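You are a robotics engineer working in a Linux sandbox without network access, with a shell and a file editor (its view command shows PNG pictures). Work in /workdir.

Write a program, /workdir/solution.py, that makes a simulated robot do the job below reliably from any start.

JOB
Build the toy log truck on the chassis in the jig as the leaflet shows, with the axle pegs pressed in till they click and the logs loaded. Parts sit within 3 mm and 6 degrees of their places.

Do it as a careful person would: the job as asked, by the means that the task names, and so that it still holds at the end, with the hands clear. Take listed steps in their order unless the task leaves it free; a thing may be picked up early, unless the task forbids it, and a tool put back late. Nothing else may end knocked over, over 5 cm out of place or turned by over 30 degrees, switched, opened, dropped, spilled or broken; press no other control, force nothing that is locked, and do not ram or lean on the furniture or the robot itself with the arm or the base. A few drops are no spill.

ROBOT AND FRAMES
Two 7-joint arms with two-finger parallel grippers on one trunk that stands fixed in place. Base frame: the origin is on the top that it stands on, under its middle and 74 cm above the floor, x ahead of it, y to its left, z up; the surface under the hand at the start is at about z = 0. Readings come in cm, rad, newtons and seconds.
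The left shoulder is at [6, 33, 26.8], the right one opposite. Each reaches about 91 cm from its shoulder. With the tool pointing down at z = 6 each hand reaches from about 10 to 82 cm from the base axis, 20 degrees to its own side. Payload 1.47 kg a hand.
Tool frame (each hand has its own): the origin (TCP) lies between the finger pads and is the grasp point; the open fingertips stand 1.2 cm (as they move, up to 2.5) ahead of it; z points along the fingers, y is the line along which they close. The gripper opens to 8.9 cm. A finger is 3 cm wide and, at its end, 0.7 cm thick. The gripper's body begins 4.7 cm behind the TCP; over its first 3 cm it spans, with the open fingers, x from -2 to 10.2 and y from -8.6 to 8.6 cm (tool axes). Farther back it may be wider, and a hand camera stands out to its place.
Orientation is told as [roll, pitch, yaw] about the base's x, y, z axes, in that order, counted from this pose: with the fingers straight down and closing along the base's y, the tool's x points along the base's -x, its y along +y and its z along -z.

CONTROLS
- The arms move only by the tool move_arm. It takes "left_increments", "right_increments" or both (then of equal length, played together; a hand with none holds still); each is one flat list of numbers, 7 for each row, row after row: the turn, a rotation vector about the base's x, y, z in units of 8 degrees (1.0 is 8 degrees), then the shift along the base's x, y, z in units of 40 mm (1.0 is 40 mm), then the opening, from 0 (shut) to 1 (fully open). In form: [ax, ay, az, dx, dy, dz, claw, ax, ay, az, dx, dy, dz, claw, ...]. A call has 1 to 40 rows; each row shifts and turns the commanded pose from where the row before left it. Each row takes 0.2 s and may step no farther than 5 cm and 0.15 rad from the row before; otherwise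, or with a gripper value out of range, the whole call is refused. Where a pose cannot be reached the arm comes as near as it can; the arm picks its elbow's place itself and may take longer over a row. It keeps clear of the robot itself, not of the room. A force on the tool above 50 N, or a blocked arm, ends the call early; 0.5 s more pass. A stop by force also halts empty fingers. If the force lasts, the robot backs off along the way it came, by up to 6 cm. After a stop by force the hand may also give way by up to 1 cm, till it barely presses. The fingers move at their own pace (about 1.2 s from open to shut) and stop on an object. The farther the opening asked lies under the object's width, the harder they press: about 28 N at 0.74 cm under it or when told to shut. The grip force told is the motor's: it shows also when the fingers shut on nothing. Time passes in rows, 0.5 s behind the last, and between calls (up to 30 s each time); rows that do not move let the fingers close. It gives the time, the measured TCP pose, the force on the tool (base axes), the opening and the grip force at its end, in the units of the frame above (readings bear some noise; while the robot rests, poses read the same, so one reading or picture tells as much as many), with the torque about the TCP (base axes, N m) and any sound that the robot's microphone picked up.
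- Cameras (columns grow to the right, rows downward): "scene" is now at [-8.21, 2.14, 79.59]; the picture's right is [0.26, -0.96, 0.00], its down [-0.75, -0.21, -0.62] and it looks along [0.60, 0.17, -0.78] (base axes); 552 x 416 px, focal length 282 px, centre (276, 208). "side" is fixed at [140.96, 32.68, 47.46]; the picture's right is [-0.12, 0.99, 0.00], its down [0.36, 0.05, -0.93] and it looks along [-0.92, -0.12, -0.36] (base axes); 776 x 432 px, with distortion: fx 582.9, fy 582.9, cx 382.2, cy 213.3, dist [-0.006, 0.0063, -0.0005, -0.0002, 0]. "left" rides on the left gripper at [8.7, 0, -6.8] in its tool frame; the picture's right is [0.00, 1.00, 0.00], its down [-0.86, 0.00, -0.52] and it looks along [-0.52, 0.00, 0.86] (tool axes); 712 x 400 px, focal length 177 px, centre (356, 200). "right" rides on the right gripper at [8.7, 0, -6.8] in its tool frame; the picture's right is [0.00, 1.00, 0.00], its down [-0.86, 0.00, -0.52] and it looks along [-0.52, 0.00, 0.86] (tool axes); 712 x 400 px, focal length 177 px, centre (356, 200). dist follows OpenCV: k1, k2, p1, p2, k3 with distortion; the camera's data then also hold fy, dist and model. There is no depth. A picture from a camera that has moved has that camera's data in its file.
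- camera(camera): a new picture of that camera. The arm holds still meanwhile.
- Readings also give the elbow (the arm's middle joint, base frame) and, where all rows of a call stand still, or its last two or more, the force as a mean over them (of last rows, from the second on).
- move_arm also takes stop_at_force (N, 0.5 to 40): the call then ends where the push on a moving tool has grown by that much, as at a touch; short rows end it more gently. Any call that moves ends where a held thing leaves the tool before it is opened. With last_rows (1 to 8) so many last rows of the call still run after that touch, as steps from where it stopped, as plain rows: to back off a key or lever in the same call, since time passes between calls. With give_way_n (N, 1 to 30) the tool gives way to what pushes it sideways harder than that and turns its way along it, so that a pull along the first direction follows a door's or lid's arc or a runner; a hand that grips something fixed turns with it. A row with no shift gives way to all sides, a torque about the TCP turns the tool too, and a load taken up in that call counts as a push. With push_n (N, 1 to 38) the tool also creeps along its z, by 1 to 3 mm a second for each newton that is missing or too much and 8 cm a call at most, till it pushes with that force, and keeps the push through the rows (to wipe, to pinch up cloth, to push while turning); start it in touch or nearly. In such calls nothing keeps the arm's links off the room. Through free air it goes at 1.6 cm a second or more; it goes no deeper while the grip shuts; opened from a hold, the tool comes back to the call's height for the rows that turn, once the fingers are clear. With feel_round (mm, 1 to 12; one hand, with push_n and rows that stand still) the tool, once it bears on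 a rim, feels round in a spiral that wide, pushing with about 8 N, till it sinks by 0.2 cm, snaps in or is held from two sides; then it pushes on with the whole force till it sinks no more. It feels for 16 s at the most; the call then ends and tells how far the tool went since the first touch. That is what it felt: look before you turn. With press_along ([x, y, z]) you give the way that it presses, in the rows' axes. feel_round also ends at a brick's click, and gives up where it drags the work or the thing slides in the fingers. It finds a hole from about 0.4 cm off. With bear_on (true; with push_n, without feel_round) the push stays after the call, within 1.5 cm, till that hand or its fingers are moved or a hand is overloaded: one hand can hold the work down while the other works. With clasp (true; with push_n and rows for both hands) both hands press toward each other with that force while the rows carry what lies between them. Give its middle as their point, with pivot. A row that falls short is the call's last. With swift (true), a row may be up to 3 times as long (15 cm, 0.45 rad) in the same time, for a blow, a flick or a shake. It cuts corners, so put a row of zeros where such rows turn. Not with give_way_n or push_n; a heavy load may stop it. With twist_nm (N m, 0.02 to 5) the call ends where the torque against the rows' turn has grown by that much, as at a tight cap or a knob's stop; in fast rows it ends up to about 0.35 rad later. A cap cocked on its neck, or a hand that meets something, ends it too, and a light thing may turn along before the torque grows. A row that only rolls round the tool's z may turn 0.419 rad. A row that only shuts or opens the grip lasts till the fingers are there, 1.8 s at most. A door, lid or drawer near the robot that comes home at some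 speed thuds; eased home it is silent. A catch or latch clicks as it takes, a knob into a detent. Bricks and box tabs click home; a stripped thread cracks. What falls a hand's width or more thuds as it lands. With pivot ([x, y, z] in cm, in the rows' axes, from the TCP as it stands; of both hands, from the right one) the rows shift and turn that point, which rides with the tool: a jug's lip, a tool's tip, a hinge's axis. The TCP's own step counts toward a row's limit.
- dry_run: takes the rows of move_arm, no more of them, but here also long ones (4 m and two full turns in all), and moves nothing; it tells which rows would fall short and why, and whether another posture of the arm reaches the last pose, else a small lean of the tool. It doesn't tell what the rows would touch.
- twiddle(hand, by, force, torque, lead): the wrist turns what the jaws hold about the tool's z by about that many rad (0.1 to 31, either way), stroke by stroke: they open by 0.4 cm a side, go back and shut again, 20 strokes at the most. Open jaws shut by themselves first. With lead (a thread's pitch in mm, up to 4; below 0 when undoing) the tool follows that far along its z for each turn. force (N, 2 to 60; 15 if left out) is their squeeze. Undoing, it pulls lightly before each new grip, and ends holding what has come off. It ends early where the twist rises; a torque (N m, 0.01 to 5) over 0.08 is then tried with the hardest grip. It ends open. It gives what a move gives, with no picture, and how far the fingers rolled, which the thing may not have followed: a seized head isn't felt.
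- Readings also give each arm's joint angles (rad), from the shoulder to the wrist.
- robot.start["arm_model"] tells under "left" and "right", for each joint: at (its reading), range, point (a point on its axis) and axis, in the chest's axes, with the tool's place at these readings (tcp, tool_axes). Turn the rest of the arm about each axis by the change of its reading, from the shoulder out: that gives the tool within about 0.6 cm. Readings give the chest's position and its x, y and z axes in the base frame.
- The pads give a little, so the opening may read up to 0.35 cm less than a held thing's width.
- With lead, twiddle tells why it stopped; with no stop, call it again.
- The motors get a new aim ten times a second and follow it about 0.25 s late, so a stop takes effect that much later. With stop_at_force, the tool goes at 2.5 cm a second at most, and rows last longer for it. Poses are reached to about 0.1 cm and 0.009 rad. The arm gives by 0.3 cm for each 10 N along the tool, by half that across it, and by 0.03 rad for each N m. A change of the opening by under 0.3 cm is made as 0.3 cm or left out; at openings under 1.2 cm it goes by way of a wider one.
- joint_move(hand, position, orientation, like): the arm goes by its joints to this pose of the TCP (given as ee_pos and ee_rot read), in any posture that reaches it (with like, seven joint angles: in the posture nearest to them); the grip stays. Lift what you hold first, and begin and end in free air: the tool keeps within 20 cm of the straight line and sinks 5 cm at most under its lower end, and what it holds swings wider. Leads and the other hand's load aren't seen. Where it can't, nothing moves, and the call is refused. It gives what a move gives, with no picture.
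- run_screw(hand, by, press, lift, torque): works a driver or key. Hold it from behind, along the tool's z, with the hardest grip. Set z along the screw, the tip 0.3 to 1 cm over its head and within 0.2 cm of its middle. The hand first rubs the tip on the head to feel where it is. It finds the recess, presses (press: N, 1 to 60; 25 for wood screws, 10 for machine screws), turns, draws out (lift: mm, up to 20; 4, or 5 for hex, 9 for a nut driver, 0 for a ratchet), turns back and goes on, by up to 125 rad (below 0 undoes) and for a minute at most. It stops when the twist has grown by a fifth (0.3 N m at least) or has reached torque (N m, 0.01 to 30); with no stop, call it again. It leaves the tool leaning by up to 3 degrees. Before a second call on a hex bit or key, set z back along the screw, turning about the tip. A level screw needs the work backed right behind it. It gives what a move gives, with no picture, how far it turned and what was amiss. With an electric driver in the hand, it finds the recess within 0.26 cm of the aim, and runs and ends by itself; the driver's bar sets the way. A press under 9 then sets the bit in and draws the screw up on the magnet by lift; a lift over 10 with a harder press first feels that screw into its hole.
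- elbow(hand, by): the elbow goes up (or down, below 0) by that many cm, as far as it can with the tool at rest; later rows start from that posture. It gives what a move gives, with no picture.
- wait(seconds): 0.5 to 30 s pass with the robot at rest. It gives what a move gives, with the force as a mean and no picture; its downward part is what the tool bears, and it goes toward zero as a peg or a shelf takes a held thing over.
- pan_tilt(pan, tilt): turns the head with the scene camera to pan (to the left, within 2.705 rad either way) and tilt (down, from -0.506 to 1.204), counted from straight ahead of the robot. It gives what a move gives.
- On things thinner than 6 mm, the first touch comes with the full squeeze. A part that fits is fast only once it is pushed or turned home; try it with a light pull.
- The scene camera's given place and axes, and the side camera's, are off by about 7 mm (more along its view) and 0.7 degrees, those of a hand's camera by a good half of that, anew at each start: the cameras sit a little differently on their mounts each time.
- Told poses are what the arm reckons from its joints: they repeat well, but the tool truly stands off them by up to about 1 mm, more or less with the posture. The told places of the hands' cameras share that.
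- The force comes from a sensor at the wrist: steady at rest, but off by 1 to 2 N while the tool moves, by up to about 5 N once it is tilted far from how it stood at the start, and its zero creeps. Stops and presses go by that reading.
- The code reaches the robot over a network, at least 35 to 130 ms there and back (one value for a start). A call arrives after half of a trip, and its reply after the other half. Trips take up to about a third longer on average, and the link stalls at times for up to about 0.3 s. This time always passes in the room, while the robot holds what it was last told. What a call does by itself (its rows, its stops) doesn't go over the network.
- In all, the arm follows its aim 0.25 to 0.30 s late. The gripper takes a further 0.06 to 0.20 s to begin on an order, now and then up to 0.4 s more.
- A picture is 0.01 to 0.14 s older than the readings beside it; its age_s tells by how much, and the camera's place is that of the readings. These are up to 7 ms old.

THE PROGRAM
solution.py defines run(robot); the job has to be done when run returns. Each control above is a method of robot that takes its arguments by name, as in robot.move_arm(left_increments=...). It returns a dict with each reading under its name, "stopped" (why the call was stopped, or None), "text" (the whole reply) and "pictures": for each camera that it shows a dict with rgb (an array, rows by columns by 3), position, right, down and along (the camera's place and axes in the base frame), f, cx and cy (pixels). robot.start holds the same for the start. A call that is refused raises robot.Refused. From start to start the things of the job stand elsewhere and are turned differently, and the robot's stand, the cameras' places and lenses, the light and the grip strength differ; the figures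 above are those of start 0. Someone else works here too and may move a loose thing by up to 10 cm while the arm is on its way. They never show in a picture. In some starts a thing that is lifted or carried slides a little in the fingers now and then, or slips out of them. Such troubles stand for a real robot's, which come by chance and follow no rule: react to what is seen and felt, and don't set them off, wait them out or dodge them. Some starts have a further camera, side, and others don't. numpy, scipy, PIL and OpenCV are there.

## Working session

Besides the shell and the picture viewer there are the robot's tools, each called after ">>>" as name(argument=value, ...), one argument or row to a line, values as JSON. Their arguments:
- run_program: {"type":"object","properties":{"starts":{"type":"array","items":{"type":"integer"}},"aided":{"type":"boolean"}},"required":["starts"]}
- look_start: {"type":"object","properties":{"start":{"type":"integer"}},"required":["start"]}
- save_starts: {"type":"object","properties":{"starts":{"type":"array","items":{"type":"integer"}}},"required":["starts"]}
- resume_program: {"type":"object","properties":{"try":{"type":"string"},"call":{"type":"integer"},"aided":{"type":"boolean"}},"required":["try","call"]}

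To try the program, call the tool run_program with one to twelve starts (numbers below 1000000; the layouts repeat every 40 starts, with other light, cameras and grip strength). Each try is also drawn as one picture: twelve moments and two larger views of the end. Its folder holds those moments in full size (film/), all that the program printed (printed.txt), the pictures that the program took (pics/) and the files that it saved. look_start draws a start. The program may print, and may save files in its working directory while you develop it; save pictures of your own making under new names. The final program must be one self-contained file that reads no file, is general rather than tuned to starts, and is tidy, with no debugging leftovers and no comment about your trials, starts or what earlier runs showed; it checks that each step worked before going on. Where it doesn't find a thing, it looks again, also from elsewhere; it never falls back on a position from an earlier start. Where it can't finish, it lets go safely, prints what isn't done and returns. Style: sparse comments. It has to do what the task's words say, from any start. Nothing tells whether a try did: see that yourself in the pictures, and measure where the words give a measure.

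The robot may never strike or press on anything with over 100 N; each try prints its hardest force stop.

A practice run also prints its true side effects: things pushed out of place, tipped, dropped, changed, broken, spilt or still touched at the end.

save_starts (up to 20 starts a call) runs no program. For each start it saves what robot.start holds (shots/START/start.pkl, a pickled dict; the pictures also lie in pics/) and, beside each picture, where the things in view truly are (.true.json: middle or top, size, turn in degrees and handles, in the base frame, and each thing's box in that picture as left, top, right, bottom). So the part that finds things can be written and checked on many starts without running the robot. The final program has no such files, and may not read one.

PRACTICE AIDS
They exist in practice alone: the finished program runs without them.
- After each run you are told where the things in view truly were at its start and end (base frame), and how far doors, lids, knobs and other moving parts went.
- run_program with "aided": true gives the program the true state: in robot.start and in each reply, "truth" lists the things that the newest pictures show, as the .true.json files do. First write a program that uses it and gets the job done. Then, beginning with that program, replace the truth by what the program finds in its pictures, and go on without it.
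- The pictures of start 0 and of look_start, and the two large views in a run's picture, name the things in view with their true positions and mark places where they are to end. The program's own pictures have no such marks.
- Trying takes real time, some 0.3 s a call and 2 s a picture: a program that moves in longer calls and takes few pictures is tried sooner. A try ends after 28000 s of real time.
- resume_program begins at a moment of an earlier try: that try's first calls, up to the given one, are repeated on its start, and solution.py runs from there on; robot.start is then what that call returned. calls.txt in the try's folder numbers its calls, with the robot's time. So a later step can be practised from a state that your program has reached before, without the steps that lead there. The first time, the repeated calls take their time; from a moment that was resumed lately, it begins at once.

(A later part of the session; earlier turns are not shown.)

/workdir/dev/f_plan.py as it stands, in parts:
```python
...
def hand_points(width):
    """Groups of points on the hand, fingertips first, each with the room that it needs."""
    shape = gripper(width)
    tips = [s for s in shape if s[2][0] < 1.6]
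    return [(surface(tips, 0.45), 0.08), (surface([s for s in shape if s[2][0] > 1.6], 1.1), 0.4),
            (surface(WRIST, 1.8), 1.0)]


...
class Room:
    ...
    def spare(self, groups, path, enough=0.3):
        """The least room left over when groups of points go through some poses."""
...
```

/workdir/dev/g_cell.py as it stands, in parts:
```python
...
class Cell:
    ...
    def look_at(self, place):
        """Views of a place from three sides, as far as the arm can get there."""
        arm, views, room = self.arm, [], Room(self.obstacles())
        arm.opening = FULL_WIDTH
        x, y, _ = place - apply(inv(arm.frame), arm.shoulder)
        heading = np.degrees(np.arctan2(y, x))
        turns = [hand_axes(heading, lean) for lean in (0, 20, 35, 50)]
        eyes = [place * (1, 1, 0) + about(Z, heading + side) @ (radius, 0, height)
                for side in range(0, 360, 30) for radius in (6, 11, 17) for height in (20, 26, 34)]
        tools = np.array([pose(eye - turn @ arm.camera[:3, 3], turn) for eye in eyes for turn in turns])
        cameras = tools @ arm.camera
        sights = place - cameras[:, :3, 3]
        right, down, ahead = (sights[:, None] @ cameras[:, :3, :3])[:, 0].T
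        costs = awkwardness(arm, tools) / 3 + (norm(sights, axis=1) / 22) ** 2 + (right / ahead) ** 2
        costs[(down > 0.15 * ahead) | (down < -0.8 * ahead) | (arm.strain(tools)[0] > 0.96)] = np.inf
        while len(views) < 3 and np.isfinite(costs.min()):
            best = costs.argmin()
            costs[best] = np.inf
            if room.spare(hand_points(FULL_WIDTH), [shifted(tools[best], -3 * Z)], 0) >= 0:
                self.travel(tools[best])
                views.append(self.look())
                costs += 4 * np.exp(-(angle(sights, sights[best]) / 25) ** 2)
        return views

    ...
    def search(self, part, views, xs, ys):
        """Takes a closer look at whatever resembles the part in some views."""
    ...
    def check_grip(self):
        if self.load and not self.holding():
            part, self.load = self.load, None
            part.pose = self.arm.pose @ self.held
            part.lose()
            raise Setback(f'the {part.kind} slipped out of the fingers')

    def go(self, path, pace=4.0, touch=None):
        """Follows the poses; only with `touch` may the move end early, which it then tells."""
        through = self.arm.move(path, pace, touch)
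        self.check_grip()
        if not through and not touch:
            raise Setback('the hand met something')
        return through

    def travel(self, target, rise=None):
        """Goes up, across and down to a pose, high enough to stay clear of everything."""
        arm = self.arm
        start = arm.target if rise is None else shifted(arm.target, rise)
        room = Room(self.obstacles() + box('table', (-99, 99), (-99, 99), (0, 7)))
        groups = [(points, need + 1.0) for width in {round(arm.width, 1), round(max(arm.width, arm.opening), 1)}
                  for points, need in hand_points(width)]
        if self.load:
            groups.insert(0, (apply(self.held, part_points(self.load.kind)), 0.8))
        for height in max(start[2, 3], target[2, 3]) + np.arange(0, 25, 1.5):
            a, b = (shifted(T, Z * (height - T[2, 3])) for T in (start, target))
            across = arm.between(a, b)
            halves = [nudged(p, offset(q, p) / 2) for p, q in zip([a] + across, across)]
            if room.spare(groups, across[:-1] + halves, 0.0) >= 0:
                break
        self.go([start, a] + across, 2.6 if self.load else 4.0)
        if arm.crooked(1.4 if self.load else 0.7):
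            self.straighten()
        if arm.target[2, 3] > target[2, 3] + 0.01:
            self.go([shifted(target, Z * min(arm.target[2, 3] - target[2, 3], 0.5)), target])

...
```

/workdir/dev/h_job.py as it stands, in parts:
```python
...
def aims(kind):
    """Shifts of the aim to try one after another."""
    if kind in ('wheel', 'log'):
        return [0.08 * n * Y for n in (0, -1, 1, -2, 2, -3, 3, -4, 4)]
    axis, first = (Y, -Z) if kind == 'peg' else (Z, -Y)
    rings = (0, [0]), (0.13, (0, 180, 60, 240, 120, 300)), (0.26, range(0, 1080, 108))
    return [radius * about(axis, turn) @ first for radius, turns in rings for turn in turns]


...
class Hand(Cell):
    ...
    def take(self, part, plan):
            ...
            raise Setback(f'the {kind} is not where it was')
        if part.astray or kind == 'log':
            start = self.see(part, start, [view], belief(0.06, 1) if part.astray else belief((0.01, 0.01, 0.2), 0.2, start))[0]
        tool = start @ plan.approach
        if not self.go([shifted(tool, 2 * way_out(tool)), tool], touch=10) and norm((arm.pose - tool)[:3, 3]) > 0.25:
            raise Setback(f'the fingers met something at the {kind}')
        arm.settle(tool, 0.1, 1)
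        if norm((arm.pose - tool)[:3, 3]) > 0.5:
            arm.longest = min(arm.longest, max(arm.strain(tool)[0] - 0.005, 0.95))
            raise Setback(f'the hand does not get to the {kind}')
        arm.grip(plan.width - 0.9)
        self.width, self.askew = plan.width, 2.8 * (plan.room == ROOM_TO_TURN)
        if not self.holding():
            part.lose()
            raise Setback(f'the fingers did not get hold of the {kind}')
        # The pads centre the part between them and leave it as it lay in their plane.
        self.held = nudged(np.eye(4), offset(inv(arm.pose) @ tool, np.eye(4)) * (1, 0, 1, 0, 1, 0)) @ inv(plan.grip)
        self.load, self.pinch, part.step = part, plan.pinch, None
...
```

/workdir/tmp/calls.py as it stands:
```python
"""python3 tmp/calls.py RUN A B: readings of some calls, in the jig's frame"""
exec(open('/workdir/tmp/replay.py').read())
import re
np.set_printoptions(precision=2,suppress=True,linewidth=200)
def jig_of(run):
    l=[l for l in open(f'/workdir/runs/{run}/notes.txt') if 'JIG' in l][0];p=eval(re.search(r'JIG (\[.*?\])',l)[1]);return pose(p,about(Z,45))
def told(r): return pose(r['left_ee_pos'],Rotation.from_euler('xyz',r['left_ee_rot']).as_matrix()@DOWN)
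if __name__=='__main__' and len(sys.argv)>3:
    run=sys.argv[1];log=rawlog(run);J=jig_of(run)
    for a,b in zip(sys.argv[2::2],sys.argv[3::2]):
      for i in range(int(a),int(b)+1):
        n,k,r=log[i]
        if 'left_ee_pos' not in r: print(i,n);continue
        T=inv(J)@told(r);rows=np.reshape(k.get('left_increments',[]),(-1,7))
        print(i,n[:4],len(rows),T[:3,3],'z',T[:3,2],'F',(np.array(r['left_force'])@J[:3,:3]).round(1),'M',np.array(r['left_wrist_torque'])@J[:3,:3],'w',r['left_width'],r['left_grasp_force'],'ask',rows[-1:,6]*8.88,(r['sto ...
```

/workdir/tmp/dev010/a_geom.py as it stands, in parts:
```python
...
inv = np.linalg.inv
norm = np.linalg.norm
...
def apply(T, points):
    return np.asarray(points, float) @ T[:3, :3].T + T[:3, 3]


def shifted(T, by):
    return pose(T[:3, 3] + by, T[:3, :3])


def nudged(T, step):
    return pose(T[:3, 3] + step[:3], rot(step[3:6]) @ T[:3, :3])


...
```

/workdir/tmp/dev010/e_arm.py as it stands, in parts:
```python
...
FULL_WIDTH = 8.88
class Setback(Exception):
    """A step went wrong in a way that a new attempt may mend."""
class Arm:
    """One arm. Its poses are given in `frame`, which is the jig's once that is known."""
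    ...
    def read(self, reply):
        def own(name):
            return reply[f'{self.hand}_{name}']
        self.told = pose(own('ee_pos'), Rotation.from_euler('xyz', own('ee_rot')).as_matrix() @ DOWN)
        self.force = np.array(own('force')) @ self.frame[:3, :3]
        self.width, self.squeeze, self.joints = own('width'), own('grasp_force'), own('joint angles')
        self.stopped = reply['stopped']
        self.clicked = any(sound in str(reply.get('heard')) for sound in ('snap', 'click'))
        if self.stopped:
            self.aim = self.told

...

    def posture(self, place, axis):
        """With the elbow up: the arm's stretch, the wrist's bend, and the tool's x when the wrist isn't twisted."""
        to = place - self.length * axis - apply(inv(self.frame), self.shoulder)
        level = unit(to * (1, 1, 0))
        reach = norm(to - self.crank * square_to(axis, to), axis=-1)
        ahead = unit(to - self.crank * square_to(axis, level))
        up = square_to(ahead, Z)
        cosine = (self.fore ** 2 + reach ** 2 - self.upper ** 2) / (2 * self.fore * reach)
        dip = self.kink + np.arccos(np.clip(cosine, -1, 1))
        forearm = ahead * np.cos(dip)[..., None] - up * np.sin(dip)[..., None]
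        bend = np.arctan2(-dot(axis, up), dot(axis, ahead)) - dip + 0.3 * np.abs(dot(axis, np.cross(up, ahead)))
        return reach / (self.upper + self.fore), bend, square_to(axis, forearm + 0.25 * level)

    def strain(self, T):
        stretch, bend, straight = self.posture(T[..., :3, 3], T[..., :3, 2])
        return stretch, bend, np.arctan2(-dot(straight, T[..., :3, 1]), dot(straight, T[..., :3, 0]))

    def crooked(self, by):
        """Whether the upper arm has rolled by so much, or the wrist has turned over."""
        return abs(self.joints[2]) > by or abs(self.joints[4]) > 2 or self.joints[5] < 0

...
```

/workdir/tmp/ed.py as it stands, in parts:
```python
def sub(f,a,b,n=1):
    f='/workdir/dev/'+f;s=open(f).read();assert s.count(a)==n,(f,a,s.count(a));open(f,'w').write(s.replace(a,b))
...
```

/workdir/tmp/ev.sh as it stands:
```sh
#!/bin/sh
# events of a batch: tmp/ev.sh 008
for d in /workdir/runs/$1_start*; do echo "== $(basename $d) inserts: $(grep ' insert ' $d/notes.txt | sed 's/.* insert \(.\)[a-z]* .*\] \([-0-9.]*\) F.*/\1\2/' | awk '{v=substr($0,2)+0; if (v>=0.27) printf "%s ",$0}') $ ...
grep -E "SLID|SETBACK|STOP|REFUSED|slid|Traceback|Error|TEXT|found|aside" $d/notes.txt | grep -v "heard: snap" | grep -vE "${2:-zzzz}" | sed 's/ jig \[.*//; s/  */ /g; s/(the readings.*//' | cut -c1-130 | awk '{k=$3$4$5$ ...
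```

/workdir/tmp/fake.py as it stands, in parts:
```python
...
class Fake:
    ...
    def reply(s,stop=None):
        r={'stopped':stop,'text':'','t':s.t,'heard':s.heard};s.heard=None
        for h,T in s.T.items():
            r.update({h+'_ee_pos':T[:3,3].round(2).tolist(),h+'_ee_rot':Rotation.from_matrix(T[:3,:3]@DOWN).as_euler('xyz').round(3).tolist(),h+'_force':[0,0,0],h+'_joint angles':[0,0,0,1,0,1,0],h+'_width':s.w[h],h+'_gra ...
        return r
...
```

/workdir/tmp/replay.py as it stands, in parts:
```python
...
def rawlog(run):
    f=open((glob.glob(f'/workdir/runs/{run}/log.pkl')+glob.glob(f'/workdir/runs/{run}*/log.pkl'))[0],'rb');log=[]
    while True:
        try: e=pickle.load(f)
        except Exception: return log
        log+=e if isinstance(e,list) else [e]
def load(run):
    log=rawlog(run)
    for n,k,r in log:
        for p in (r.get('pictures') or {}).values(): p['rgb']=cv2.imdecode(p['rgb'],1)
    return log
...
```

```bash
cd /workdir; python3 tmp/calls.py 014_start12 481 503 | cut -c1-150; python3 - <<'E'
exec(open('/workdir/tmp/calls.py').read())
run='014_start12';log=rawlog(run);J=jig_of(run)
for i in range(481,503):
    n,k,r=log[i]
    c=[(apply(inv(J),t['centre']).round(1),t['tilt']) for t in r.get('truth') or [] if 'cab' in t['name']]
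    print(i,c,r.get('heard') or '',r.get('left_joint angles'),r.get('left_elbow'))
E
```

```text
481 camera
482 move 16 [ -1.97 -10.51  17.97] z [ 0.  0. -1.] F [-0.4 -0.1 -0.7] M [ 0.04 -0.07 -0.01] w 8.89 0.0 ask [8.88]  
483 move 2 [ -1.91 -10.54  23.03] z [ 0.01  0.   -1.  ] F [-0.4 -0.4 -0.4] M [ 0.08 -0.06 -0.02] w 8.89 0.1 ask [8.88]  
484 join 0 [ -1.94 -10.52  22.99] z [-0. -0. -1.] F [-0.4 -0.3 -0.8] M [ 0.04 -0.07 -0.02] w 8.89 0.0 ask []  
485 move 4 [ -2.02 -10.55  12.46] z [-0. -0. -1.] F [-0.5 -0.4 -0.5] M [ 0.07 -0.07 -0.02] w 8.89 0.0 ask [8.88]  
486 camera
487 move 5 [-6.54 -2.93 15.86] z [ 0.18 -0.29 -0.94] F [-0.4 -0.4 -0.3] M [ 0.05 -0.06  0.  ] w 8.89 0.0 ask [8.88]  
488 camera
489 move 5 [-10.21  -8.4   15.83] z [ 0. -0. -1.] F [-0.5 -0.4 -0.8] M [ 0.06 -0.08 -0.02] w 8.89 0.2 ask [8.88]  
490 move 2 [-10.18  -8.46  12.38] z [ 0. -0. -1.] F [-0.4  0.2 -0.5] M [-0.   -0.06 -0.02] w 8.89 0.1 ask [8.88]  
491 camera
492 move 4 [ -1.75 -10.21  12.39] z [ 0.  0. -1.] F [-0.6 -0.2 -0.4] M [ 0.03 -0.11 -0.01] w 8.89 0.1 ask [8.88]  
493 move 2 [ -1.78 -10.18  12.4 ] z [ 0.  0. -1.] F [-0.5 -0.4 -0.6] M [ 0.07 -0.08 -0.02] w 8.89 0.1 ask [8.88]  
494 camera
495 move 6 [-9.04  1.65 15.76] z [ 0.18 -0.3  -0.94] F [-0.2 -0.4 -0.7] M [ 0.04 -0.06  0.  ] w 8.89 0.0 ask [8.88]  
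496 camera
497 move 6 [ 4.53  0.77 15.76] z [ 0. -0. -1.] F [-0.4 -0.3 -0.7] M [ 0.04 -0.07 -0.02] w 8.89 0.1 ask [8.88]  
498 move 2 [ 4.46  0.64 12.42] z [ 0. -0. -1.] F [-0.4 -0.1 -0.4] M [ 0.02 -0.06 -0.01] w 8.89 0.0 ask [8.88]  
499 camera
500 move 11 [ -5.6  -30.6   13.94] z [ 0.06 -0.25 -0.97] F [-0.4 -0.3 -1.5] M [-0.   -0.08  0.  ] w 4.2 28.0 ask [2.78]  
501 move 2 [ -5.68 -30.5   11.76] z [ 0.07 -0.24 -0.97] F [-1.4  2.3  2.6] M [ 0.16 -0.    0.  ] w 4.2 28.0 ask [2.78]  
502 camera
503 move 1 [ -5.68 -30.46  11.76] z [ 0.07 -0.24 -0.97] F [-0.4 -0.1 -0.7] M [-0.   -0.07  0.  ] w 5.04 0.0 ask [5.]  
481 [(array([6.1, 0.1, 8. ]), 0)]  None None
482 [(array([6.1, 0.1, 8. ]), 0)]  [0.88, 0.431, -0.749, 1.744, 0.319, 1.094, -0.216] [18.79, 23.2, 51.8]
483 [(array([6.1, 0.1, 8. ]), 0)]  [0.901, 0.391, -0.792, 1.653, 0.288, 1.218, -0.199] [18.0, 23.9, 52.51]
484 [(array([6.1, 0.1, 8. ]), 0)]  [0.021, 0.3, 0.251, 1.663, -0.079, 1.187, 0.045] [19.51, 31.4, 53.3]
485 [(array([6.1, 0.1, 8. ]), 0)]  [0.035, 0.408, 0.23, 1.822, -0.112, 0.923, 0.07] [22.29, 31.18, 51.69]
486 [(array([6.1, 0.1, 8. ]), 0)]  None None
487 [(array([6.1, 0.1, 8. ]), 0)]  [-0.009, -0.099, 0.251, 2.494, 0.058, 0.393, -0.045] [8.19, 31.7, 56.5]
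488 [(array([6.1, 0.1, 8. ]), 0)]  None None
489 [(array([6.1, 0.1, 8. ]), 0)]  [0.058, 0.183, 0.316, 2.037, -0.072, 0.93, 0.162] [16.1, 30.81, 54.7]
490 [(array([6.1, 0.1, 8. ]), 0)]  [0.065, 0.237, 0.307, 2.073, -0.096, 0.84, 0.18] [17.61, 30.69, 54.1]
491 [(array([6.1, 0.1, 8. ]), 0)]  None None
492 [(array([6.1, 0.1, 8. ]), 0)]  [0.014, 0.407, 0.25, 1.827, -0.129, 0.925, 0.082] [22.3, 31.5, 51.7]
493 [(array([6.1, 0.1, 8. ]), 0)]  [0.014, 0.405, 0.25, 1.831, -0.129, 0.922, 0.084] [22.22, 31.5, 51.7]
494 [(array([6.1, 0.1, 8. ]), 0)]  None None
495 [(array([6.1, 0.1, 8. ]), 0)]  [0.003, -0.279, 0.248, 2.672, 0.164, 0.391, -0.129] [2.8, 31.7, 56.39]
496 [(array([6.1, 0.1, 8. ]), 0)]  None None
497 [(array([6.1, 0.1, 8. ]), 0)]  [-0.129, 0.201, 0.15, 2.005, -0.037, 0.935, -0.197] [17.0, 33.58, 54.5]
498 [(array([6.1, 0.1, 8. ]), 0)]  [-0.124, 0.253, 0.147, 2.04, -0.047, 0.852, -0.188] [18.41, 33.79, 53.9]
499 [(array([6.1, 0.1, 8. ]), 0)]  None None
500 [(array([ -4.1, -29. ,   8.6]), 55)]  [0.265, 0.799, 0.237, 1.232, -0.18, 0.869, -0.014] [29.4, 25.41, 43.61]
501 [(array([ -4.2, -28.8,   6.4]), 58)]  [0.271, 0.822, 0.229, 1.255, -0.19, 0.829, -0.007] [29.71, 25.19, 43.01]
502 [(array([ -4.2, -28.8,   6.4]), 58)]  None None
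```

View /workdir/runs/014_start12/film/07_755s.png

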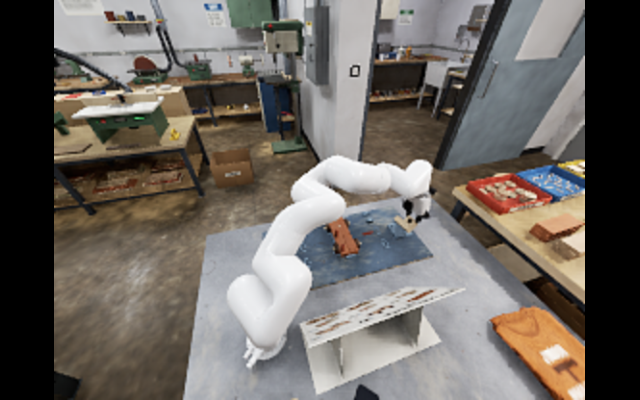

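```bash
cd /workdir; cat > tmp/c8.py <<'E'
import sys;sys.argv=sys.argv[:1]
exec(open('/workdir/tmp/calls.py').read())
class R: pass
for run in ['014_start12','014_start19','014_start33']:
    log=rawlog(run);J=jig_of(run);r=R();r.start=pickle.load(open('/workdir/shots/%s/start.pkl'%run.split('start')[1],'rb'));arm=Arm(r,'left');prev=None
    for i,(n,k,r) in enumerate(log):
        if 'left_ee_pos' not in r: continue
        T=told(r);key=[x for x in r if 'out of reach' in x]
        if key:
            aim=prev;sts=[]
            for row in np.reshape(k['left_increments'],(-1,7)): aim=nudged(aim,np.r_[row[3:6]*4,row[:3]*np.radians(8)]);sts.append(arm.strain(aim)[0])
            print(run,i,T[:3,3],'z',T[:3,2],'x',T[:3,0],np.array(arm.strain(T)),'aim',aim[:3,3],f'{min(sts):.2f} {sts[-1]:.2f}',np.array(r['left_joint angles'])[[1,3]],r[key[0]][:7],r[key[0]][-40:])
        prev=T
E
python3 tmp/c8.py
```

```text
014_start12 672 [14.29 43.15 18.51] z [ 0.  0. -1.] x [0.88 0.47 0.  ] [0.27 1.59 0.4 ] aim [ 8.59 41.59 18.51] 0.25 0.25 [-1.49  3.03] row 7 ( t's body; short by 2.9 cm and 0.035 rad)
014_start12 682 [18.97 40.39 18.55] z [ 0.38 -0.39 -0.84] x [ 0.5  -0.68  0.54] [0.26 1.82 2.38] aim [18.32 40.37 18.53] 0.26 0.27 [-1.25  3.03] row 18  t's body; short by 0.7 cm and 0.035 rad)
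014_start12 683 [18.98 40.38 17.91] z [ 0.38 -0.39 -0.84] x [ 0.5  -0.68  0.54] [0.26 1.8  2.39] aim [18.97 40.39 14.69] 0.22 0.22 [-1.24  3.04] row 1 ( bot's body; short by 2.8 cm and 0.0 rad)
014_start12 685 [18.97 40.35 18.56] z [ 0.38 -0.39 -0.84] x [ 0.5  -0.68  0.54] [0.27 1.82 2.38] aim [19.77 31.42 29.73] 0.26 0.40 [-1.25  3.02] row 2 ( bot's body; short by 3.3 cm and 0.0 rad)
014_start12 686 [19.12 38.94 18.59] z [ 0.26 -0.42 -0.87] x [ 0.28 -0.83  0.48] [0.28 1.77 2.48] aim [19.38 35.73 18.56] 0.18 0.31 [-1.2  3. ] row 4 ( t's body; short by 0.5 cm and 0.035 rad)
014_start12 692 [12.79 45.07 12.08] z [ 0.56 -0.29 -0.77] x [ 0.65 -0.42  0.63] [0.24 1.54 2.69] aim [ 7.98 41.84 12.08] 0.12 0.26 [-1.68  3.02] row 12  t's body; short by 0.3 cm and 0.122 rad)
014_start12 693 [12.79 45.06 12.09] z [ 0.56 -0.29 -0.77] x [ 0.65 -0.42  0.63] [0.24 1.54 2.69] aim [ 5.58 40.21 12.08] 0.14 0.15 [-1.68  3.02] row 1 ( ot's body; short by 0.1 cm and 0.14 rad)
014_start12 694 [12.79 45.06 12.08] z [ 0.56 -0.29 -0.77] x [ 0.65 -0.42  0.63] [0.24 1.54 2.69] aim [12.79 45.06 17.09] 0.26 0.28 [-1.68  3.02] row 1 ( bot's body; short by 2.5 cm and 0.0 rad)
014_start12 696 [-4.72 23.26 22.06] z [ 0.24 -0.24 -0.94] x [ 0.65 -0.68  0.34] [ 0.33  1.75 -2.14] aim [-4.73 23.28 15.72] 0.25 0.25 [-1.28  2.88] row 2 ( bot's body; short by 2.9 cm and 0.0 rad)
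014_start19 524 [18.34 33.43 23.8 ] z [ 0.19 -0.01 -0.98] x [0.69 0.71 0.13] [ 0.3   1.71 -0.83] aim [16.75 30.12 23.76] 0.29 0.29 [-1.71  2.94] row 25  ot's body; short by 0.0 cm and 0.14 rad)
014_start19 525 [17.81 32.33 23.83] z [ 0.22  0.04 -0.97] x [0.92 0.32 0.22] [ 0.3  -4.19  2.28] aim [17.24 31.13 23.8 ] 0.29 0.29 [-1.78  2.95] row 4 ( ot's body; short by 0.2 cm and 0.07 rad)
014_start33 132 [20.88 33.63 27.43] z [ 0.36 -0.09 -0.93] x [ 0.23 -0.96  0.18] [ 0.32 -4.21 -0.39] aim [15.43 30.68 27.44] 0.30 0.30 [-1.71  2.9 ] row 21  ot's body; short by 0.2 cm and 0.14 rad)
014_start33 133 [20.88 33.63 27.44] z [ 0.36 -0.09 -0.93] x [ 0.23 -0.96  0.18] [ 0.32 -4.21 -0.39] aim [20.88 33.63 24.43] 0.28 0.28 [-1.71  2.9 ] row 1 ( bot's body; short by 2.5 cm and 0.0 rad)
```

```bash
cd /workdir; sed -n '/^\[49[0-9] /,/^\[575 /p' runs/014_start19/notes.txt | grep -v -E " creep |OVERVIEW| stock " | cut -c1-200 | head -30; python3 tmp/calls.py 014_start19 500 505 534 539 | cut -c1-170; echo; sed -n '/^\[6[0-9] /,/^\[160 /p' runs/014_start1/notes.txt | grep -v -E " creep |OVERVIEW| stock " | cut -c1-150 | head -40
```

```text
[490 754s] held <0.06 -0.02 0.06 t0 y105> stake [ 0.03 -0.02 -0.01] [-0.5 -0.3  0. ] 1.00 jig [ 0.01  0.01 -0.05] 0.95
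[494 758s] insert stake [-0.03 -0.04 -0.02] [-0.2 -0.2 -0.1] -0.03 F [-1.7  1.6  8.1] w 1.15
[498 762s] done <-0.01 0.04 0.02 t0 y105> stake [-0.04 -0.   -0.01] [ 0.5  0.6 -0. ] 0.71 jig [ 0.    0.03 -0.06] 0.96
[498 762s] TAKE log [-6.95 25.4   2.5 ] px 0.00 depth 0.90 head -0 lean 0 roll -0 st 0.27 bend 0.45 tw -41 cost 4.7 w 2.18 room 1.6
[501 768s] pick <-0.02 -0.04 -0.08 t90 y90> log [-0.02  0.02  0.06] [ 0.  -0.1  0. ] 1.00 jig [-0.04 -0.01 -0.01] 0.94
[504 774s] STOP stopped in row 6 (left hand): the held thing left the tool; the commanded pose is now the measured one
[504 774s] SETBACK the log slipped out of the fingers 0.00
[524 816s] TEXT move_arm left hand out of reach, approached as far as the arm can: row 25 (row 25: the arm would meet the robot's body; short by 0.0 cm and 0.14 rad)
[525 817s] TEXT move_arm left hand out of reach, approached as far as the arm can: row 4 (row 4: the arm would meet the robot's body; short by 0.2 cm and 0.07 rad)
[534 837s] found <-0.03 0.01 -0.10 t90 y90> log [-7.1  25.5   2.59] [ 9.2 89.9  9.6] 0.98 jig [-0.01  0.02 -0.02] 0.96
[534 837s] TAKE log [-7.1  25.5   2.59] px -0.60 depth 0.90 head 0 lean -0 roll 0 st 0.28 bend 0.46 tw -40 cost 4.6 w 2.18 room 1.6
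[537 845s] pick <-0.05 -0.01 -0.07 t90 y90> log [ 0.02  0.02 -0.03] [ 0.  -0.2 -0.1] 1.00 jig [ 0.   -0.02  0.  ] 0.91
[538 847s] SETBACK the fingers met something at the log 0.00
[552 875s] TAKE log [-7.1  25.5   2.59] px 0.00 depth 0.90 head 0 lean -0 roll 0 st 0.27 bend 0.46 tw -41 cost 4.7 w 2.18 room 1.6
[555 885s] pick <-0.04 -0.00 -0.06 t90 y90> log [ 0.08 -0.06 -0.04] [ 0.  -0.3 -0.3] 0.99 jig [ 0.   -0.01 -0.01] 0.93
[561 896s] held <-0.07 0.02 -0.12 t90 y90> log [ 0.    0.02 -0.02] [ 0.  -0.5 -0.3] 0.52 jig [ 0.    0.01 -0.02] 0.97
[563 900s] insert log [ 0.03  0.   -0.06] [ 0.1 -0.1  0.4] -0.06 F [ 0.2 -0.2  0.9] w 2.16
[567 904s] done <0.03 -0.01 0.01 t90 y90> log [-0.02 -0.07  0.02] [-0.   0.1  0. ] 0.49 jig [ 0.01 -0.02 -0.01] 0.95
[567 904s] TAKE log [-6.95 30.9   2.5 ] px -0.60 depth 0.90 head -0 lean 0 roll -0 st 0.23 bend 0.48 tw -30 cost 9.7 w 2.18 room 1.6
[570 909s] pick <0.05 -0.02 0.00 t90 y90> log [-0.1   0.01 -0.02] [-0.   0.4 -0.1] 0.98 jig [ 0.01 -0.03 -0.01] 0.90
[572 913s] DROP log 16
[573 918s] TEXT move_arm heard: thud
[573 918s] SETBACK the log slipped out of the fingers 0.00
[604 978s] found <0.01 -0.07 -0.01 t90 y-93> log [-5.49  6.99  2.52] [ 0.9 90.1 -4. ] 0.94 jig [-0.02 -0.02 -0.01] 0.89
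[604 978s] SETBACK there is no way to put the log in 0.00
[618 1022s] SETBACK there is no way to put the log in 0.00
[632 1065s] SETBACK there is no way to put the log in 0.00
[647 1107s] SETBACK there is no way to put the log in 0.00
[659 1145s] SETBACK there is no way to put the log in 0.00
[660 1161s] END [14, 15] [54.07, 21.58, -0.01] [ 0.06  0.04 44.95]
500 move 3 [-6.87 25.45  8.52] z [-0.  0. -1.] F [-0.1 -0.1  0.6] M [-0.   -0.01 -0.01] w 3.75 0.1 ask [3.78]  
501 camera
502 move 2 [-6.99 25.46  4.04] z [-0.  0. -1.] F [ 0.3 -0.1  0.8] M [0.02 0.04 0.  ] w 3.75 0.1 ask [3.78]  
503 move 1 [-6.98 25.45  4.04] z [-0.  0. -1.] F [0.1 0.1 0.9] M [-0.01  0.01  0.01] w 2.16 27.6 ask [1.28]  
504 move 21 [-6.97 25.34 13.54] z [-0.  0. -1.] F [-0.1  0.   0.8] M [-0.01 -0.02  0.01] w 1.23 0.1 ask [1.28] stopped in row 6 (left hand):  
505 move 4 [-6.98 25.36 16.53] z [-0.  0. -1.] F [ 0.1 -0.4  0.3] M [ 0.06 -0.   -0.01] w 1.23 0.0 ask [1.28]  
534 camera
535 move 11 [-1.96 27.13 12.71] z [-0.12  0.03 -0.99] F [-0.1 -0.2  0.4] M [ 0.03 -0.01  0.  ] w 3.81 0.1 ask [3.78]  
536 move 2 [-1.89 27.1   8.69] z [-0.13  0.03 -0.99] F [-0.3 -0.4  0.5] M [ 0.06 -0.06 -0.01] w 3.81 0.1 ask [3.78]  
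537 camera
538 move 2 [-1.6  26.9   5.95] z [-0.12  0.01 -0.99] F [-0.1 -0.1  2.9] M [ 0.    0.   -0.01] w 3.84 0.2 ask [3.78] stopped in row 2 (left hand):  
539 move 4 [-1.51 26.79  8.93] z [-0.12  0.02 -0.99] F [-0.2 -0.4  0.5] M [ 0.05 -0.04 -0.01] w 3.81 0.0 ask [3.78]  

[60 99s] insert wheel [ 0.04 -0.04  0.47] [-0.3  0.  -0.1] 0.46 F [-0.7  0.8  6.3] w 4.96
[62 100s] held <0.01 -0.12 -0.08 t89 y-182> wheel [-0.   -0.    0.01] [-0.2 -0.   0.1] 0.98 jig [ 0.01 -0.04  0.02] 0.82
[67 104s] insert wheel [ 0.06 -0.06  0.46] [-0.   0.1  0. ] 0.46 F [-0.3  1.7  5.5] w 4.96
[69 106s] held <0.04 -0.09 -0.09 t90 y-182> wheel [ 0.   -0.    0.01] [-0.4 -0.   0.1] 0.98 jig [ 0.04  0.01 -0.01] 0.75
[74 111s] insert wheel [ 0.   -0.    0.42] [ 0.2 -0.1  0.1] 0.42 F [-1.6  0.7  5.5] w 4.96
[76 112s] held <0.05 -0.04 -0.07 t87 y-194> wheel [ 0.01  0.   -0.  ] [ 1.8  0.  -0.6] 0.99 jig [ 0.06 -0.01 -0.02] 0.76
[81 117s] insert wheel [ 0.1  -0.12  0.49] [-0.3  0.1 -0.1] 0.48 F [-0.7  2.1  5.7] w 4.96
[83 118s] held <-0.02 -0.07 -0.07 t89 y-186> wheel [ 0.   -0.    0.02] [ 0.5  0.  -0.1] 0.99 jig [ 0.03 -0.    0.03] 0.69
[88 123s] insert wheel [0.02 0.04 0.36] [ 0.1 -0.1 -0.1] 0.36 F [-0.1  0.4  4.9] w 4.96
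[90 124s] held <-0.04 -0.04 -0.09 t85 y-201> wheel [0.01 0.   0.  ] [ 3.1  0.  -0.9] 1.00 jig [ 0.01  0.   -0.02] 0.74
[96 131s] insert wheel [ 0.13 -0.15  0.49] [-0.2  0.5 -0.1] 0.48 F [-3.5  6.4  7.9] w 4.96
[98 132s] held <0.03 0.01 -0.06 t89 y-185> wheel [0.   0.01 0.04] [ 0.1  0.  -0.1] 0.99 jig [ 0.05 -0.01  0.  ] 0.71
[104 139s] insert wheel [0.04 0.11 0.41] [-0.2 -0.  -0.1] 0.41 F [-1.6  0.7  6. ] w 4.96
[106 140s] held <0.03 -0.04 -0.04 t86 y-196> wheel [ 0.01  0.01 -0.  ] [ 2.3  0.  -0.7] 0.99 jig [0.04 0.   0.  ] 0.71
[112 146s] insert wheel [ 0.11 -0.17  0.47] [ 0.2  0.5 -0.1] 0.47 F [-3.1  7.1  4.8] w 4.96
[114 147s] held <0.05 -0.04 -0.09 t89 y-186> wheel [0.   0.   0.04] [ 0.4  0.  -0.1] 0.97 jig [0.02 0.02 0.02] 0.72
[118 151s] insert wheel [0.06 0.3  0.43] [-0.2 -0.1 -0.1] 0.42 F [-0.9 -0.4  6.1] w 4.96
[120 153s] SETBACK the wheel does not go in 0.00
[156 215s] found <0.03 0.04 -0.09 t90 y-180> wheel [ -0.14 -11.36   3.95] [-67.3  72.4  72.3] 0.96 jig [ 0.04 -0.01 -0.03] 0.94
[156 215s] TAKE wheel [ -0.14 -11.36   3.95] px 1.20 depth 0.75 head -90 lean 0 roll 0 st 0.78 bend 0.80 tw 26 cost 2.7 w 4.98 room 1.6
[159 221s] pick <0.03 0.04 -0.06 t90 y-180> wheel [ 0.    0.   -0.03] [-0. -0. -0.] 1.00 jig [ 0.02  0.03 -0.03] 0.92
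[165 231s] held <0.04 -0.13 -0.08 t90 y-180> wheel [-0.    0.   -0.01] [-0.4 -0.  -0. ] 0.98 jig [ 0.05 -0.03 -0.  ] 0.78
[171 237s] insert wheel [-0.02 -0.   -0.03] [-0.6  0.1  0.3] -0.05 F [-1.2 -0.2  5.5] w 4.96
[175 240s] done <-0.02 -0.06 -0.07 t90 y-180> wheel [-0.05 -0.02 -0.  ] [ 0.2 -0.   0.2] 1.00 jig [ 0.07 -0.02 -0.03] 0.81
[175 240s] TAKE wheel [-8.  18.   3.9] px 1.20 depth 0.75 head -90 lean 0 roll 0 st 0.34 bend 0.50 tw 38 cost 2.6 w 4.98 room 1.6
[178 244s] pick <0.04 -0.02 -0.10 t90 y0> wheel [-0.08 -0.02  0.01] [-0.  -0.   0.1] 0.97 jig [ 0.01 -0.   -0.03] 0.89
[183 252s] held <0.06 -0.03 -0.07 t89 y2> wheel [ 0.   -0.01 -0.01] [-0.4 -0.  -0. ] 1.00 jig [ 0.04 -0.03  0.01] 0.74
[186 256s] insert wheel [ 0.02  0.02 -0.04] [ 0.  -0.1  0.2] -0.04 F [-0.4  0.7  3. ] w 4.96
[190 259s] done <0.00 -0.05 -0.05 t90 y0> wheel [-0.07  0.04 -0.03] [ 0.6 -0.   0.2] 1.00 jig [ 0.04 -0.01 -0.01] 0.81
[190 259s] TAKE wheel [ -8.  -18.    3.9] px -1.20 depth 0.75 head -90 lean 0 roll -0 st 0.87 bend 0.93 tw 16 cost 2.5 w 4.98 room 1.6
[193 263s] pick <-0.03 -0.05 -0.05 t90 y0> wheel [-0.07  0.02 -0.  ] [ 0.1 -0.  -0.1] 0.98 jig [ 0.04 -0.02  0.02] 0.92
[198 271s] held <0.04 -0.04 -0.09 t90 y1> wheel [-0.01  0.01  0.06] [-0.4  0.   0. ] 0.75 jig [0.05 0.03 0.01] 0.80
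[202 276s] insert wheel [ 0.03 -0.06 -0.05] [ 0.2 -0.3 -0.1] -0.05 F [-0.8 -0.9  4.2] w 4.96
[206 279s] done <-0.04 0.09 -0.11 t90 y0> wheel [-0.03 -0.09  0.05] [-0.7  0.  -2.2] 0.79 jig [0.06 0.03 0.01] 0.90
[206 279s] TAKE peg [  6.5  -19.     3.21] px -1.20 depth 1.15 head -90 lean 15 roll 0 st 0.88 bend 0.72 tw 36 cost 2.2 w 1.46 room 1.6
[209 284s] pick <-0.00 -0.06 -0.06 t91 y-178> peg [-0.04  0.02 -0.02] [ 1.3 -0.  -0.5] 1.00 jig [ 0.02 -0.04 -0.01] 0.86
[214 293s] held <-0.00 0.01 -0.17 t91 y-179> peg [0.03 0.01 0.05] [ 0.4  0.  -0.2] 0.99 jig [ 0.06 -0.01  0.01] 0.95
[222 301s] insert peg [-0.   -0.02  0.05] [-0.3  0.  -0.4] 0.01 F [-1.6 -8.9 -0.6] w 1.44
[236 318s] TEXT move_arm heard: snap
[237 319s] pressed peg [0.02 0.09 0.02] [-0.7 -0.1 -0. ] 1.00 F [-0.3 -8.3  1.5] w 0.0
```

```bash
cd /workdir; sed -n '/^\[27 /,/^\[62 /p' runs/014_start1/notes.txt | grep -v -E "OVERVIEW| stock " | cut -c1-150 | head -40; python3 tmp/calls.py 014_start1 55 61 63 68 91 97 | cut -c1-150
```

```text
[27 52s] found <-0.04 -0.06 -0.10 t0 y20> cab [-11.24 -35.3    1.46] [ -0.1  -0.1 -70.4] 0.81 jig [0.02 0.01 0.03] 0.74
[27 52s] TAKE wheel [  0.  -18.    3.9] px -1.20 depth 0.75 head -90 lean 0 roll -0 st 0.91 bend 1.01 tw 23 cost 2.6 w 4.98 room 1.6
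[30 59s] pick <0.01 -0.07 -0.04 t90 y0> wheel [-0.06  0.04 -0.01] [-0.1 -0.   0.1] 1.00 jig [ 0.01 -0.04 -0.02] 0.89
[36 69s] held <-0.00 -0.04 -0.03 t90 y-179> wheel [0.02 0.03 0.05] [-0.3 -0.  -0.1] 0.93 jig [ 0.03 -0.01 -0.01] 0.89
[39 73s] creep wheel [-0.01 -0.    0.33] [-0.3  0.  -0.1] 0.40 F [ 0.2 -0.4  0.6] w 4.96
[40 74s] creep wheel [-0.01 -0.    0.32] [-0.2  0.  -0.1] 2.40 F [-0.4  0.2  2.6] w 4.96
[41 75s] creep wheel [-0.   -0.03  0.31] [-0.2  0.1 -0.1] 5.90 F [-1.1  1.3  6.1] w 4.96
[41 75s] insert wheel [-0.   -0.03  0.01] [-0.2  0.1 -0.1] 0.01 F [-1.1  1.3  6.1] w 4.96
[45 78s] done <-0.00 0.01 -0.11 t90 y-180> wheel [-0.07 -0.08  0.05] [-0.4 -0.   1.3] 0.82 jig [ 0.01 -0.01 -0.01] 0.95
[45 78s] TAKE wheel [ 0.  18.   3.9] px 1.20 depth 0.75 head -90 lean 0 roll 0 st 0.42 bend 0.51 tw 48 cost 2.8 w 4.98 room 1.6
[48 83s] pick <-0.04 -0.04 -0.09 t90 y0> wheel [-0.07 -0.01 -0.  ] [ 0.  -0.   0.1] 0.98 jig [ 0.    0.   -0.04] 0.96
[53 92s] held <0.04 -0.05 -0.01 t90 y-182> wheel [0.01 0.01 0.01] [-0.5 -0.  -0. ] 0.99 jig [ 0.04 -0.04  0.03] 0.84
[57 96s] creep wheel [ 0.   -0.03  0.78] [-0.1  0.  -0.1] 0.90 F [-0.4 -0.1  1. ] w 4.96
[58 97s] creep wheel [ 0.03 -0.04  0.77] [-0.1  0.1 -0.1] 2.70 F [-0.6  0.4  2.8] w 4.96
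[59 98s] creep wheel [ 0.04 -0.04  0.76] [-0.2  0.1 -0.2] 7.00 F [-2.1  2.1  7.1] w 4.96
[60 99s] creep wheel [ 0.04 -0.04  0.76] [-0.3  0.  -0.1] 6.20 F [-0.7  0.8  6.3] w 4.96
[60 99s] insert wheel [ 0.04 -0.04  0.47] [-0.3  0.  -0.1] 0.46 F [-0.7  0.8  6.3] w 4.96
[62 100s] held <0.01 -0.12 -0.08 t89 y-182> wheel [-0.   -0.    0.01] [-0.2 -0.   0.1] 0.98 jig [ 0.01 -0.04  0.02] 0.82
55 move 1 [7.01 5.82 6.13] z [-0.26  0.01 -0.97] F [ 0.3 -0.   0. ] M [0.   0.03 0.01] w 4.96 23.0 ask [4.08]  
56 move 1 [7.03 5.67 6.26] z [-0.26  0.01 -0.97] F [0.1 0.1 0.1] M [ 0.01 -0.    0.  ] w 4.96 22.2 ask [4.08]  
57 move 4 [7.04 5.71 5.9 ] z [-0.26  0.01 -0.97] F [-0.4 -0.1  1. ] M [ 0.06 -0.02 -0.02] w 4.96 22.2 ask [4.08] stopped in row 4 (left hand):  
58 move 1 [7.06 5.71 5.89] z [-0.26  0.01 -0.97] F [-0.6  0.4  2.8] M [ 0.03 -0.   -0.02] w 4.96 22.1 ask [4.08]  
59 move 1 [7.08 5.71 5.88] z [-0.26  0.01 -0.97] F [-2.1  2.1  7.1] M [-0.03  0.06 -0.05] w 4.96 22.2 ask [4.08]  
60 move 1 [7.08 5.71 5.88] z [-0.26  0.01 -0.97] F [-0.7  0.8  6.3] M [-0.04  0.02 -0.03] w 4.96 22.5 ask [4.08]  
61 move 3 [7.01 5.69 6.7 ] z [-0.26  0.01 -0.97] F [-0.3 -0.3 -0.1] M [ 0.04 -0.04 -0.01] w 4.96 22.8 ask [4.08]  
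63 move 1 [7.01 5.64 6.09] z [-0.26  0.02 -0.96] F [-0.1  1.5  0.2] M [ 0.05  0.05 -0.02] w 4.96 22.4 ask [4.08]  
64 move 4 [7.08 5.65 5.87] z [-0.26  0.02 -0.97] F [0.4 0.8 0.4] M [-0.01  0.02 -0.01] w 4.96 22.1 ask [4.08] stopped in row 3 (left hand):  
65 move 1 [7.08 5.65 5.87] z [-0.26  0.02 -0.97] F [0.1 2.8 2.7] M [-0.03  0.04 -0.04] w 4.96 22.5 ask [4.08]  
66 move 1 [7.09 5.65 5.86] z [-0.26  0.02 -0.96] F [-1.4  4.5  6.8] M [-0.05  0.08 -0.06] w 4.96 22.4 ask [4.08]  
67 move 1 [7.09 5.66 5.86] z [-0.26  0.01 -0.97] F [-0.3  1.7  5.5] M [-0.08  0.05 -0.02] w 4.96 22.6 ask [4.08]  
68 move 3 [6.94 5.64 6.68] z [-0.26  0.02 -0.97] F [-0.6  1.3 -0.4] M [ 0.02 -0.06 -0.04] w 4.96 22.3 ask [4.08]  
91 move 1 [6.97 5.79 5.96] z [-0.26 -0.08 -0.96] F [-0.5  2.8 -0.6] M [ 0.05 -0.02 -0.09] w 4.96 22.2 ask [4.08]  
92 move 1 [6.98 5.78 5.96] z [-0.27 -0.07 -0.96] F [-1.4  5.2  0.2] M [ 0.08  0.01 -0.19] w 4.96 22.4 ask [4.08]  
93 move 1 [6.99 5.76 5.96] z [-0.27 -0.07 -0.96] F [-1.3  6.6  0.6] M [ 0.11  0.01 -0.18] w 4.96 22.5 ask [4.08]  
94 move 4 [7.08 5.75 5.73] z [-0.27 -0.08 -0.96] F [-0.5  1.2  0.7] M [ 0.01 -0.04 -0.02] w 4.96 22.3 ask [4.08] stopped in row 4 (left hand):  
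95 move 1 [7.11 5.75 5.71] z [-0.27 -0.08 -0.96] F [-2.1  4.5  3.5] M [-0.01 -0.01 -0.06] w 4.96 22.3 ask [4.08]  
96 move 1 [7.13 5.74 5.7 ] z [-0.27 -0.08 -0.96] F [-3.5  6.4  7.9] M [-0.06  0.06 -0.09] w 4.96 22.3 ask [4.08]  
97 move 3 [6.98 5.72 6.49] z [-0.26 -0.08 -0.96] F [ 0.4  1.8 -0.8] M [ 0.09 -0.04 -0.02] w 4.96 22.3 ask [4.08]  
```

```bash
cd /workdir; for b in 009 010 014; do tmp/ev.sh $b | grep "^==" | cut -c1-150; done; cat > tmp/c9.py <<'E'
import re,glob
rows=[]
for f in sorted(glob.glob('/workdir/runs/01[04]_*/notes.txt')):
    L=open(f).read().split('\n');first=True;n=0
    for i,l in enumerate(L):
        if ' TAKE ' in l: first=True;take=l
        m=re.search(r'insert wheel \[(.*?)\] \[(.*?)\] (\S+) F \[(.*?)\]',l)
        if m:
            d=[float(x) for x in m[1].split()];F=[float(x) for x in m[4].split()]
            if first: n+=1
            rows.append((f.split('/')[3][4:],n,first,d[1],float(m[3]),F[1]));first=False
import collections
for n in (1,2,3,4):
    print(n,' '.join(f"{r[3]:+.2f}{'X' if r[4]>.27 else ''}" for r in sorted((r for r in rows if r[1]==n and r[2]),key=lambda r:r[3])))
E
python3 tmp/c9.py
```

```text
== 009_start100 inserts: w0.39 c1.00 c1.08 c0.93 c1.06 c0.93 c1.05  [463 656s] real 1152.1
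== 009_start103 inserts: p1.87 p1.85  [425 591s] real 1093.1
== 009_start116 inserts: s1.14 s1.10 s1.08 s1.03 s1.00 s1.03 s0.97 s1.00 s1.01  [483 637s] real 1205.6
== 009_start43 inserts: w0.80 c1.11  [403 529s] real 1031.7
== 009_start61 inserts: c1.21 c1.19  
== 009_start80 inserts: c1.15 c1.28  [417 611s] real 1132.2
== 009_start82 inserts: w0.40 w0.53 w0.55 w0.53 w0.50 w0.49 w0.50 w0.42 w0.46 w0.47 w0.46 w0.55 w0.50 c1.12 c1.06 c1.07 c1.06 c0.96 c1.07 c1.12 c1.06 
== 009_start84 inserts: w0.39  [429 581s] real 1028.9
== 009_start91 inserts: w0.33 w0.45 w0.31  [425 556s] real 1018.3
== 009_start94 inserts: w0.36 w0.43 w0.40 w0.42 w0.36 w0.49 w0.44 w0.42 w0.49 w0.50 w0.42 w0.47 w0.45 w0.46 w0.44 w0.43 p0.43  [512 776s] real 1317.7
== 010_start121 inserts: w0.45 w0.44  [418 527s] real 659 MB
== 010_start125 inserts:  [403 534s] real 661 MB
== 010_start128 inserts: w0.44 w0.45  [485 687s] real 839 MB
== 010_start133 inserts:  [422 544s] real 655 MB
== 010_start135 inserts:  [406 545s] real 661 MB
== 010_start136 inserts: w0.45  [505 740s] real 846 MB
== 010_start138 inserts: w0.49 c1.22  [439 600s] real 704 MB
== 010_start142 inserts: c1.50  [544 831s] real 960 MB
== 010_start146 inserts: c0.52 c1.28  [419 527s] real 658 MB
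== 014_start1 inserts: w0.46 w0.46 w0.42 w0.48 w0.36 w0.48 w0.41 w0.47 w0.42  [684 1017s] real 1813 
== 014_start12 inserts: w0.43  [947 1552s] real 2626 
== 014_start19 inserts:  [660 1161s] real 2114 
== 014_start26 inserts: w0.42 w0.43  [335 550s] real 948 MB
== 014_start33 inserts: w0.44 w0.42 w0.45 w0.28  [494 808s] real 1444 M
== 014_start37 inserts:  [560 856s] real 1632 M
== 014_start7 inserts:  [596 947s] real 1614 M
== 014_start9 inserts: w0.44 w0.47  [728 1103s] real 1998 
1 -0.08 -0.07X -0.07 -0.06 -0.06 -0.05 -0.05 -0.04 -0.04 -0.03 -0.03 -0.02 -0.02 -0.01 -0.01 +0.01 +0.02
2 -0.06 -0.06X -0.05 -0.04 -0.04 -0.04X -0.03 -0.02 -0.02 -0.02 -0.01 -0.01 -0.01 +0.00 -0.00 +0.00 +0.01
3 -0.08X -0.08X -0.05 -0.05X -0.04 -0.03 -0.03 -0.02 -0.02 -0.02 -0.02 -0.01 -0.01 -0.00 -0.00 +0.04 +0.05
4 -0.14X -0.12 -0.09 -0.08 -0.07 -0.06 -0.05 -0.05X -0.04 -0.04 -0.03X -0.03 -0.02 +0.00 +0.00 +0.02 +0.03
```

```bash
cd /workdir; cat > tmp/e1.py <<'E'
exec(open('/workdir/tmp/ed.py').read())
sub('e_arm.py',"""        self.stopped = reply['stopped']
""","""        self.stopped = reply['stopped'] or any('out of reach' in name for name in reply)
""")
sub('e_arm.py',"""    def posture(self, place, axis):
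        \"\"\"With the elbow up: the arm's stretch, the wrist's bend, and the tool's x when the wrist isn't twisted.\"\"\"
        to = place - self.length * axis - apply(inv(self.frame), self.shoulder)
""","""    def from_shoulder(self, place):
        return place - apply(inv(self.frame), self.shoulder)

    def posture(self, place, axis):
        \"\"\"With the elbow up: the arm's stretch, the wrist's bend, and the tool's x when the wrist isn't twisted.\"\"\"
        to = self.from_shoulder(place - self.length * axis)
""")
sub('e_arm.py',"""    def crooked(self, by):""","""    def cramped(self, T):
        \"\"\"Whether the hand or the wrist would come so near the shoulder that the arm may meet itself.\"\"\"
        ends = [self.from_shoulder(T[..., :3, 3] - back * T[..., :3, 2]) for back in (0, self.length)]
        return norm(np.array(ends)[..., :2], axis=-1).min(0) < 22

    def crooked(self, by):""")
sub('g_cell.py',"x, y, _ = place - apply(inv(arm.frame), arm.shoulder)","x, y, _ = arm.from_shoulder(place)")
sub('g_cell.py',"(down < -0.8 * ahead) | (arm.strain(tools)[0] > 0.96)] = np.inf","(down < -0.8 * ahead) | (arm.strain(tools)[0] > 0.96) | arm.cramped(tools)] = np.inf")
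sub('g_cell.py',"room.spare(hand_points(FULL_WIDTH), [shifted(tools[best], -3 * Z)], 0)","room.spare(hand_points(FULL_WIDTH) + hand_points(2.0), [shifted(tools[best], -3 * Z)], 0)")
sub('g_cell.py',"""        groups = [(points, need + 1.0) for width in {round(arm.width, 1), round(max(arm.width, arm.opening), 1)}
                  for points, need in hand_points(width)]
""","""        widths = {arm.width} if self.load else {arm.width, arm.opening}
        groups = [(points, need + 1.0) for width in widths for points, need in hand_points(round(width, 1))]
""")
sub('g_cell.py',"raise Setback('the hand met something')","raise Setback('the hand was stopped on its way')")
sub('g_cell.py',"""        self.check_grip()
        if not through and not touch:""","""        self.check_grip()
        if not through and not touch:
            stretch = self.arm.strain(self.arm.pose)[0]
            if stretch > 0.96:
                self.arm.longest = min(self.arm.longest, stretch - 0.005)""")
sub('h_job.py',"""            arm.longest = min(arm.longest, max(arm.strain(tool)[0] - 0.005, 0.95))
""","")
sub('h_job.py',"[0.08 * n * Y for n in (0, -1, 1, -2, 2, -3, 3, -4, 4)]","[0.04 * n * Y for n in (1, 3, -1, 5, -3, 7, -5, 9, -7)]")
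E
python3 tmp/e1.py; grep -n -A12 "def go" dev/g_cell.py
```

```text
235:    def go(self, path, pace=4.0, touch=None):
236-        """Follows the poses; only with `touch` may the move end early, which it then tells."""
237-        through = self.arm.move(path, pace, touch)
238-        self.check_grip()
239-        if not through and not touch:
240-            stretch = self.arm.strain(self.arm.pose)[0]
241-            if stretch > 0.96:
242-                self.arm.longest = min(self.arm.longest, stretch - 0.005)
243-            raise Setback('the hand was stopped on its way')
244-        return through
245-
246-    def travel(self, target, rise=None):
247-        """Goes up, across and down to a pose, high enough to stay clear of everything."""
```

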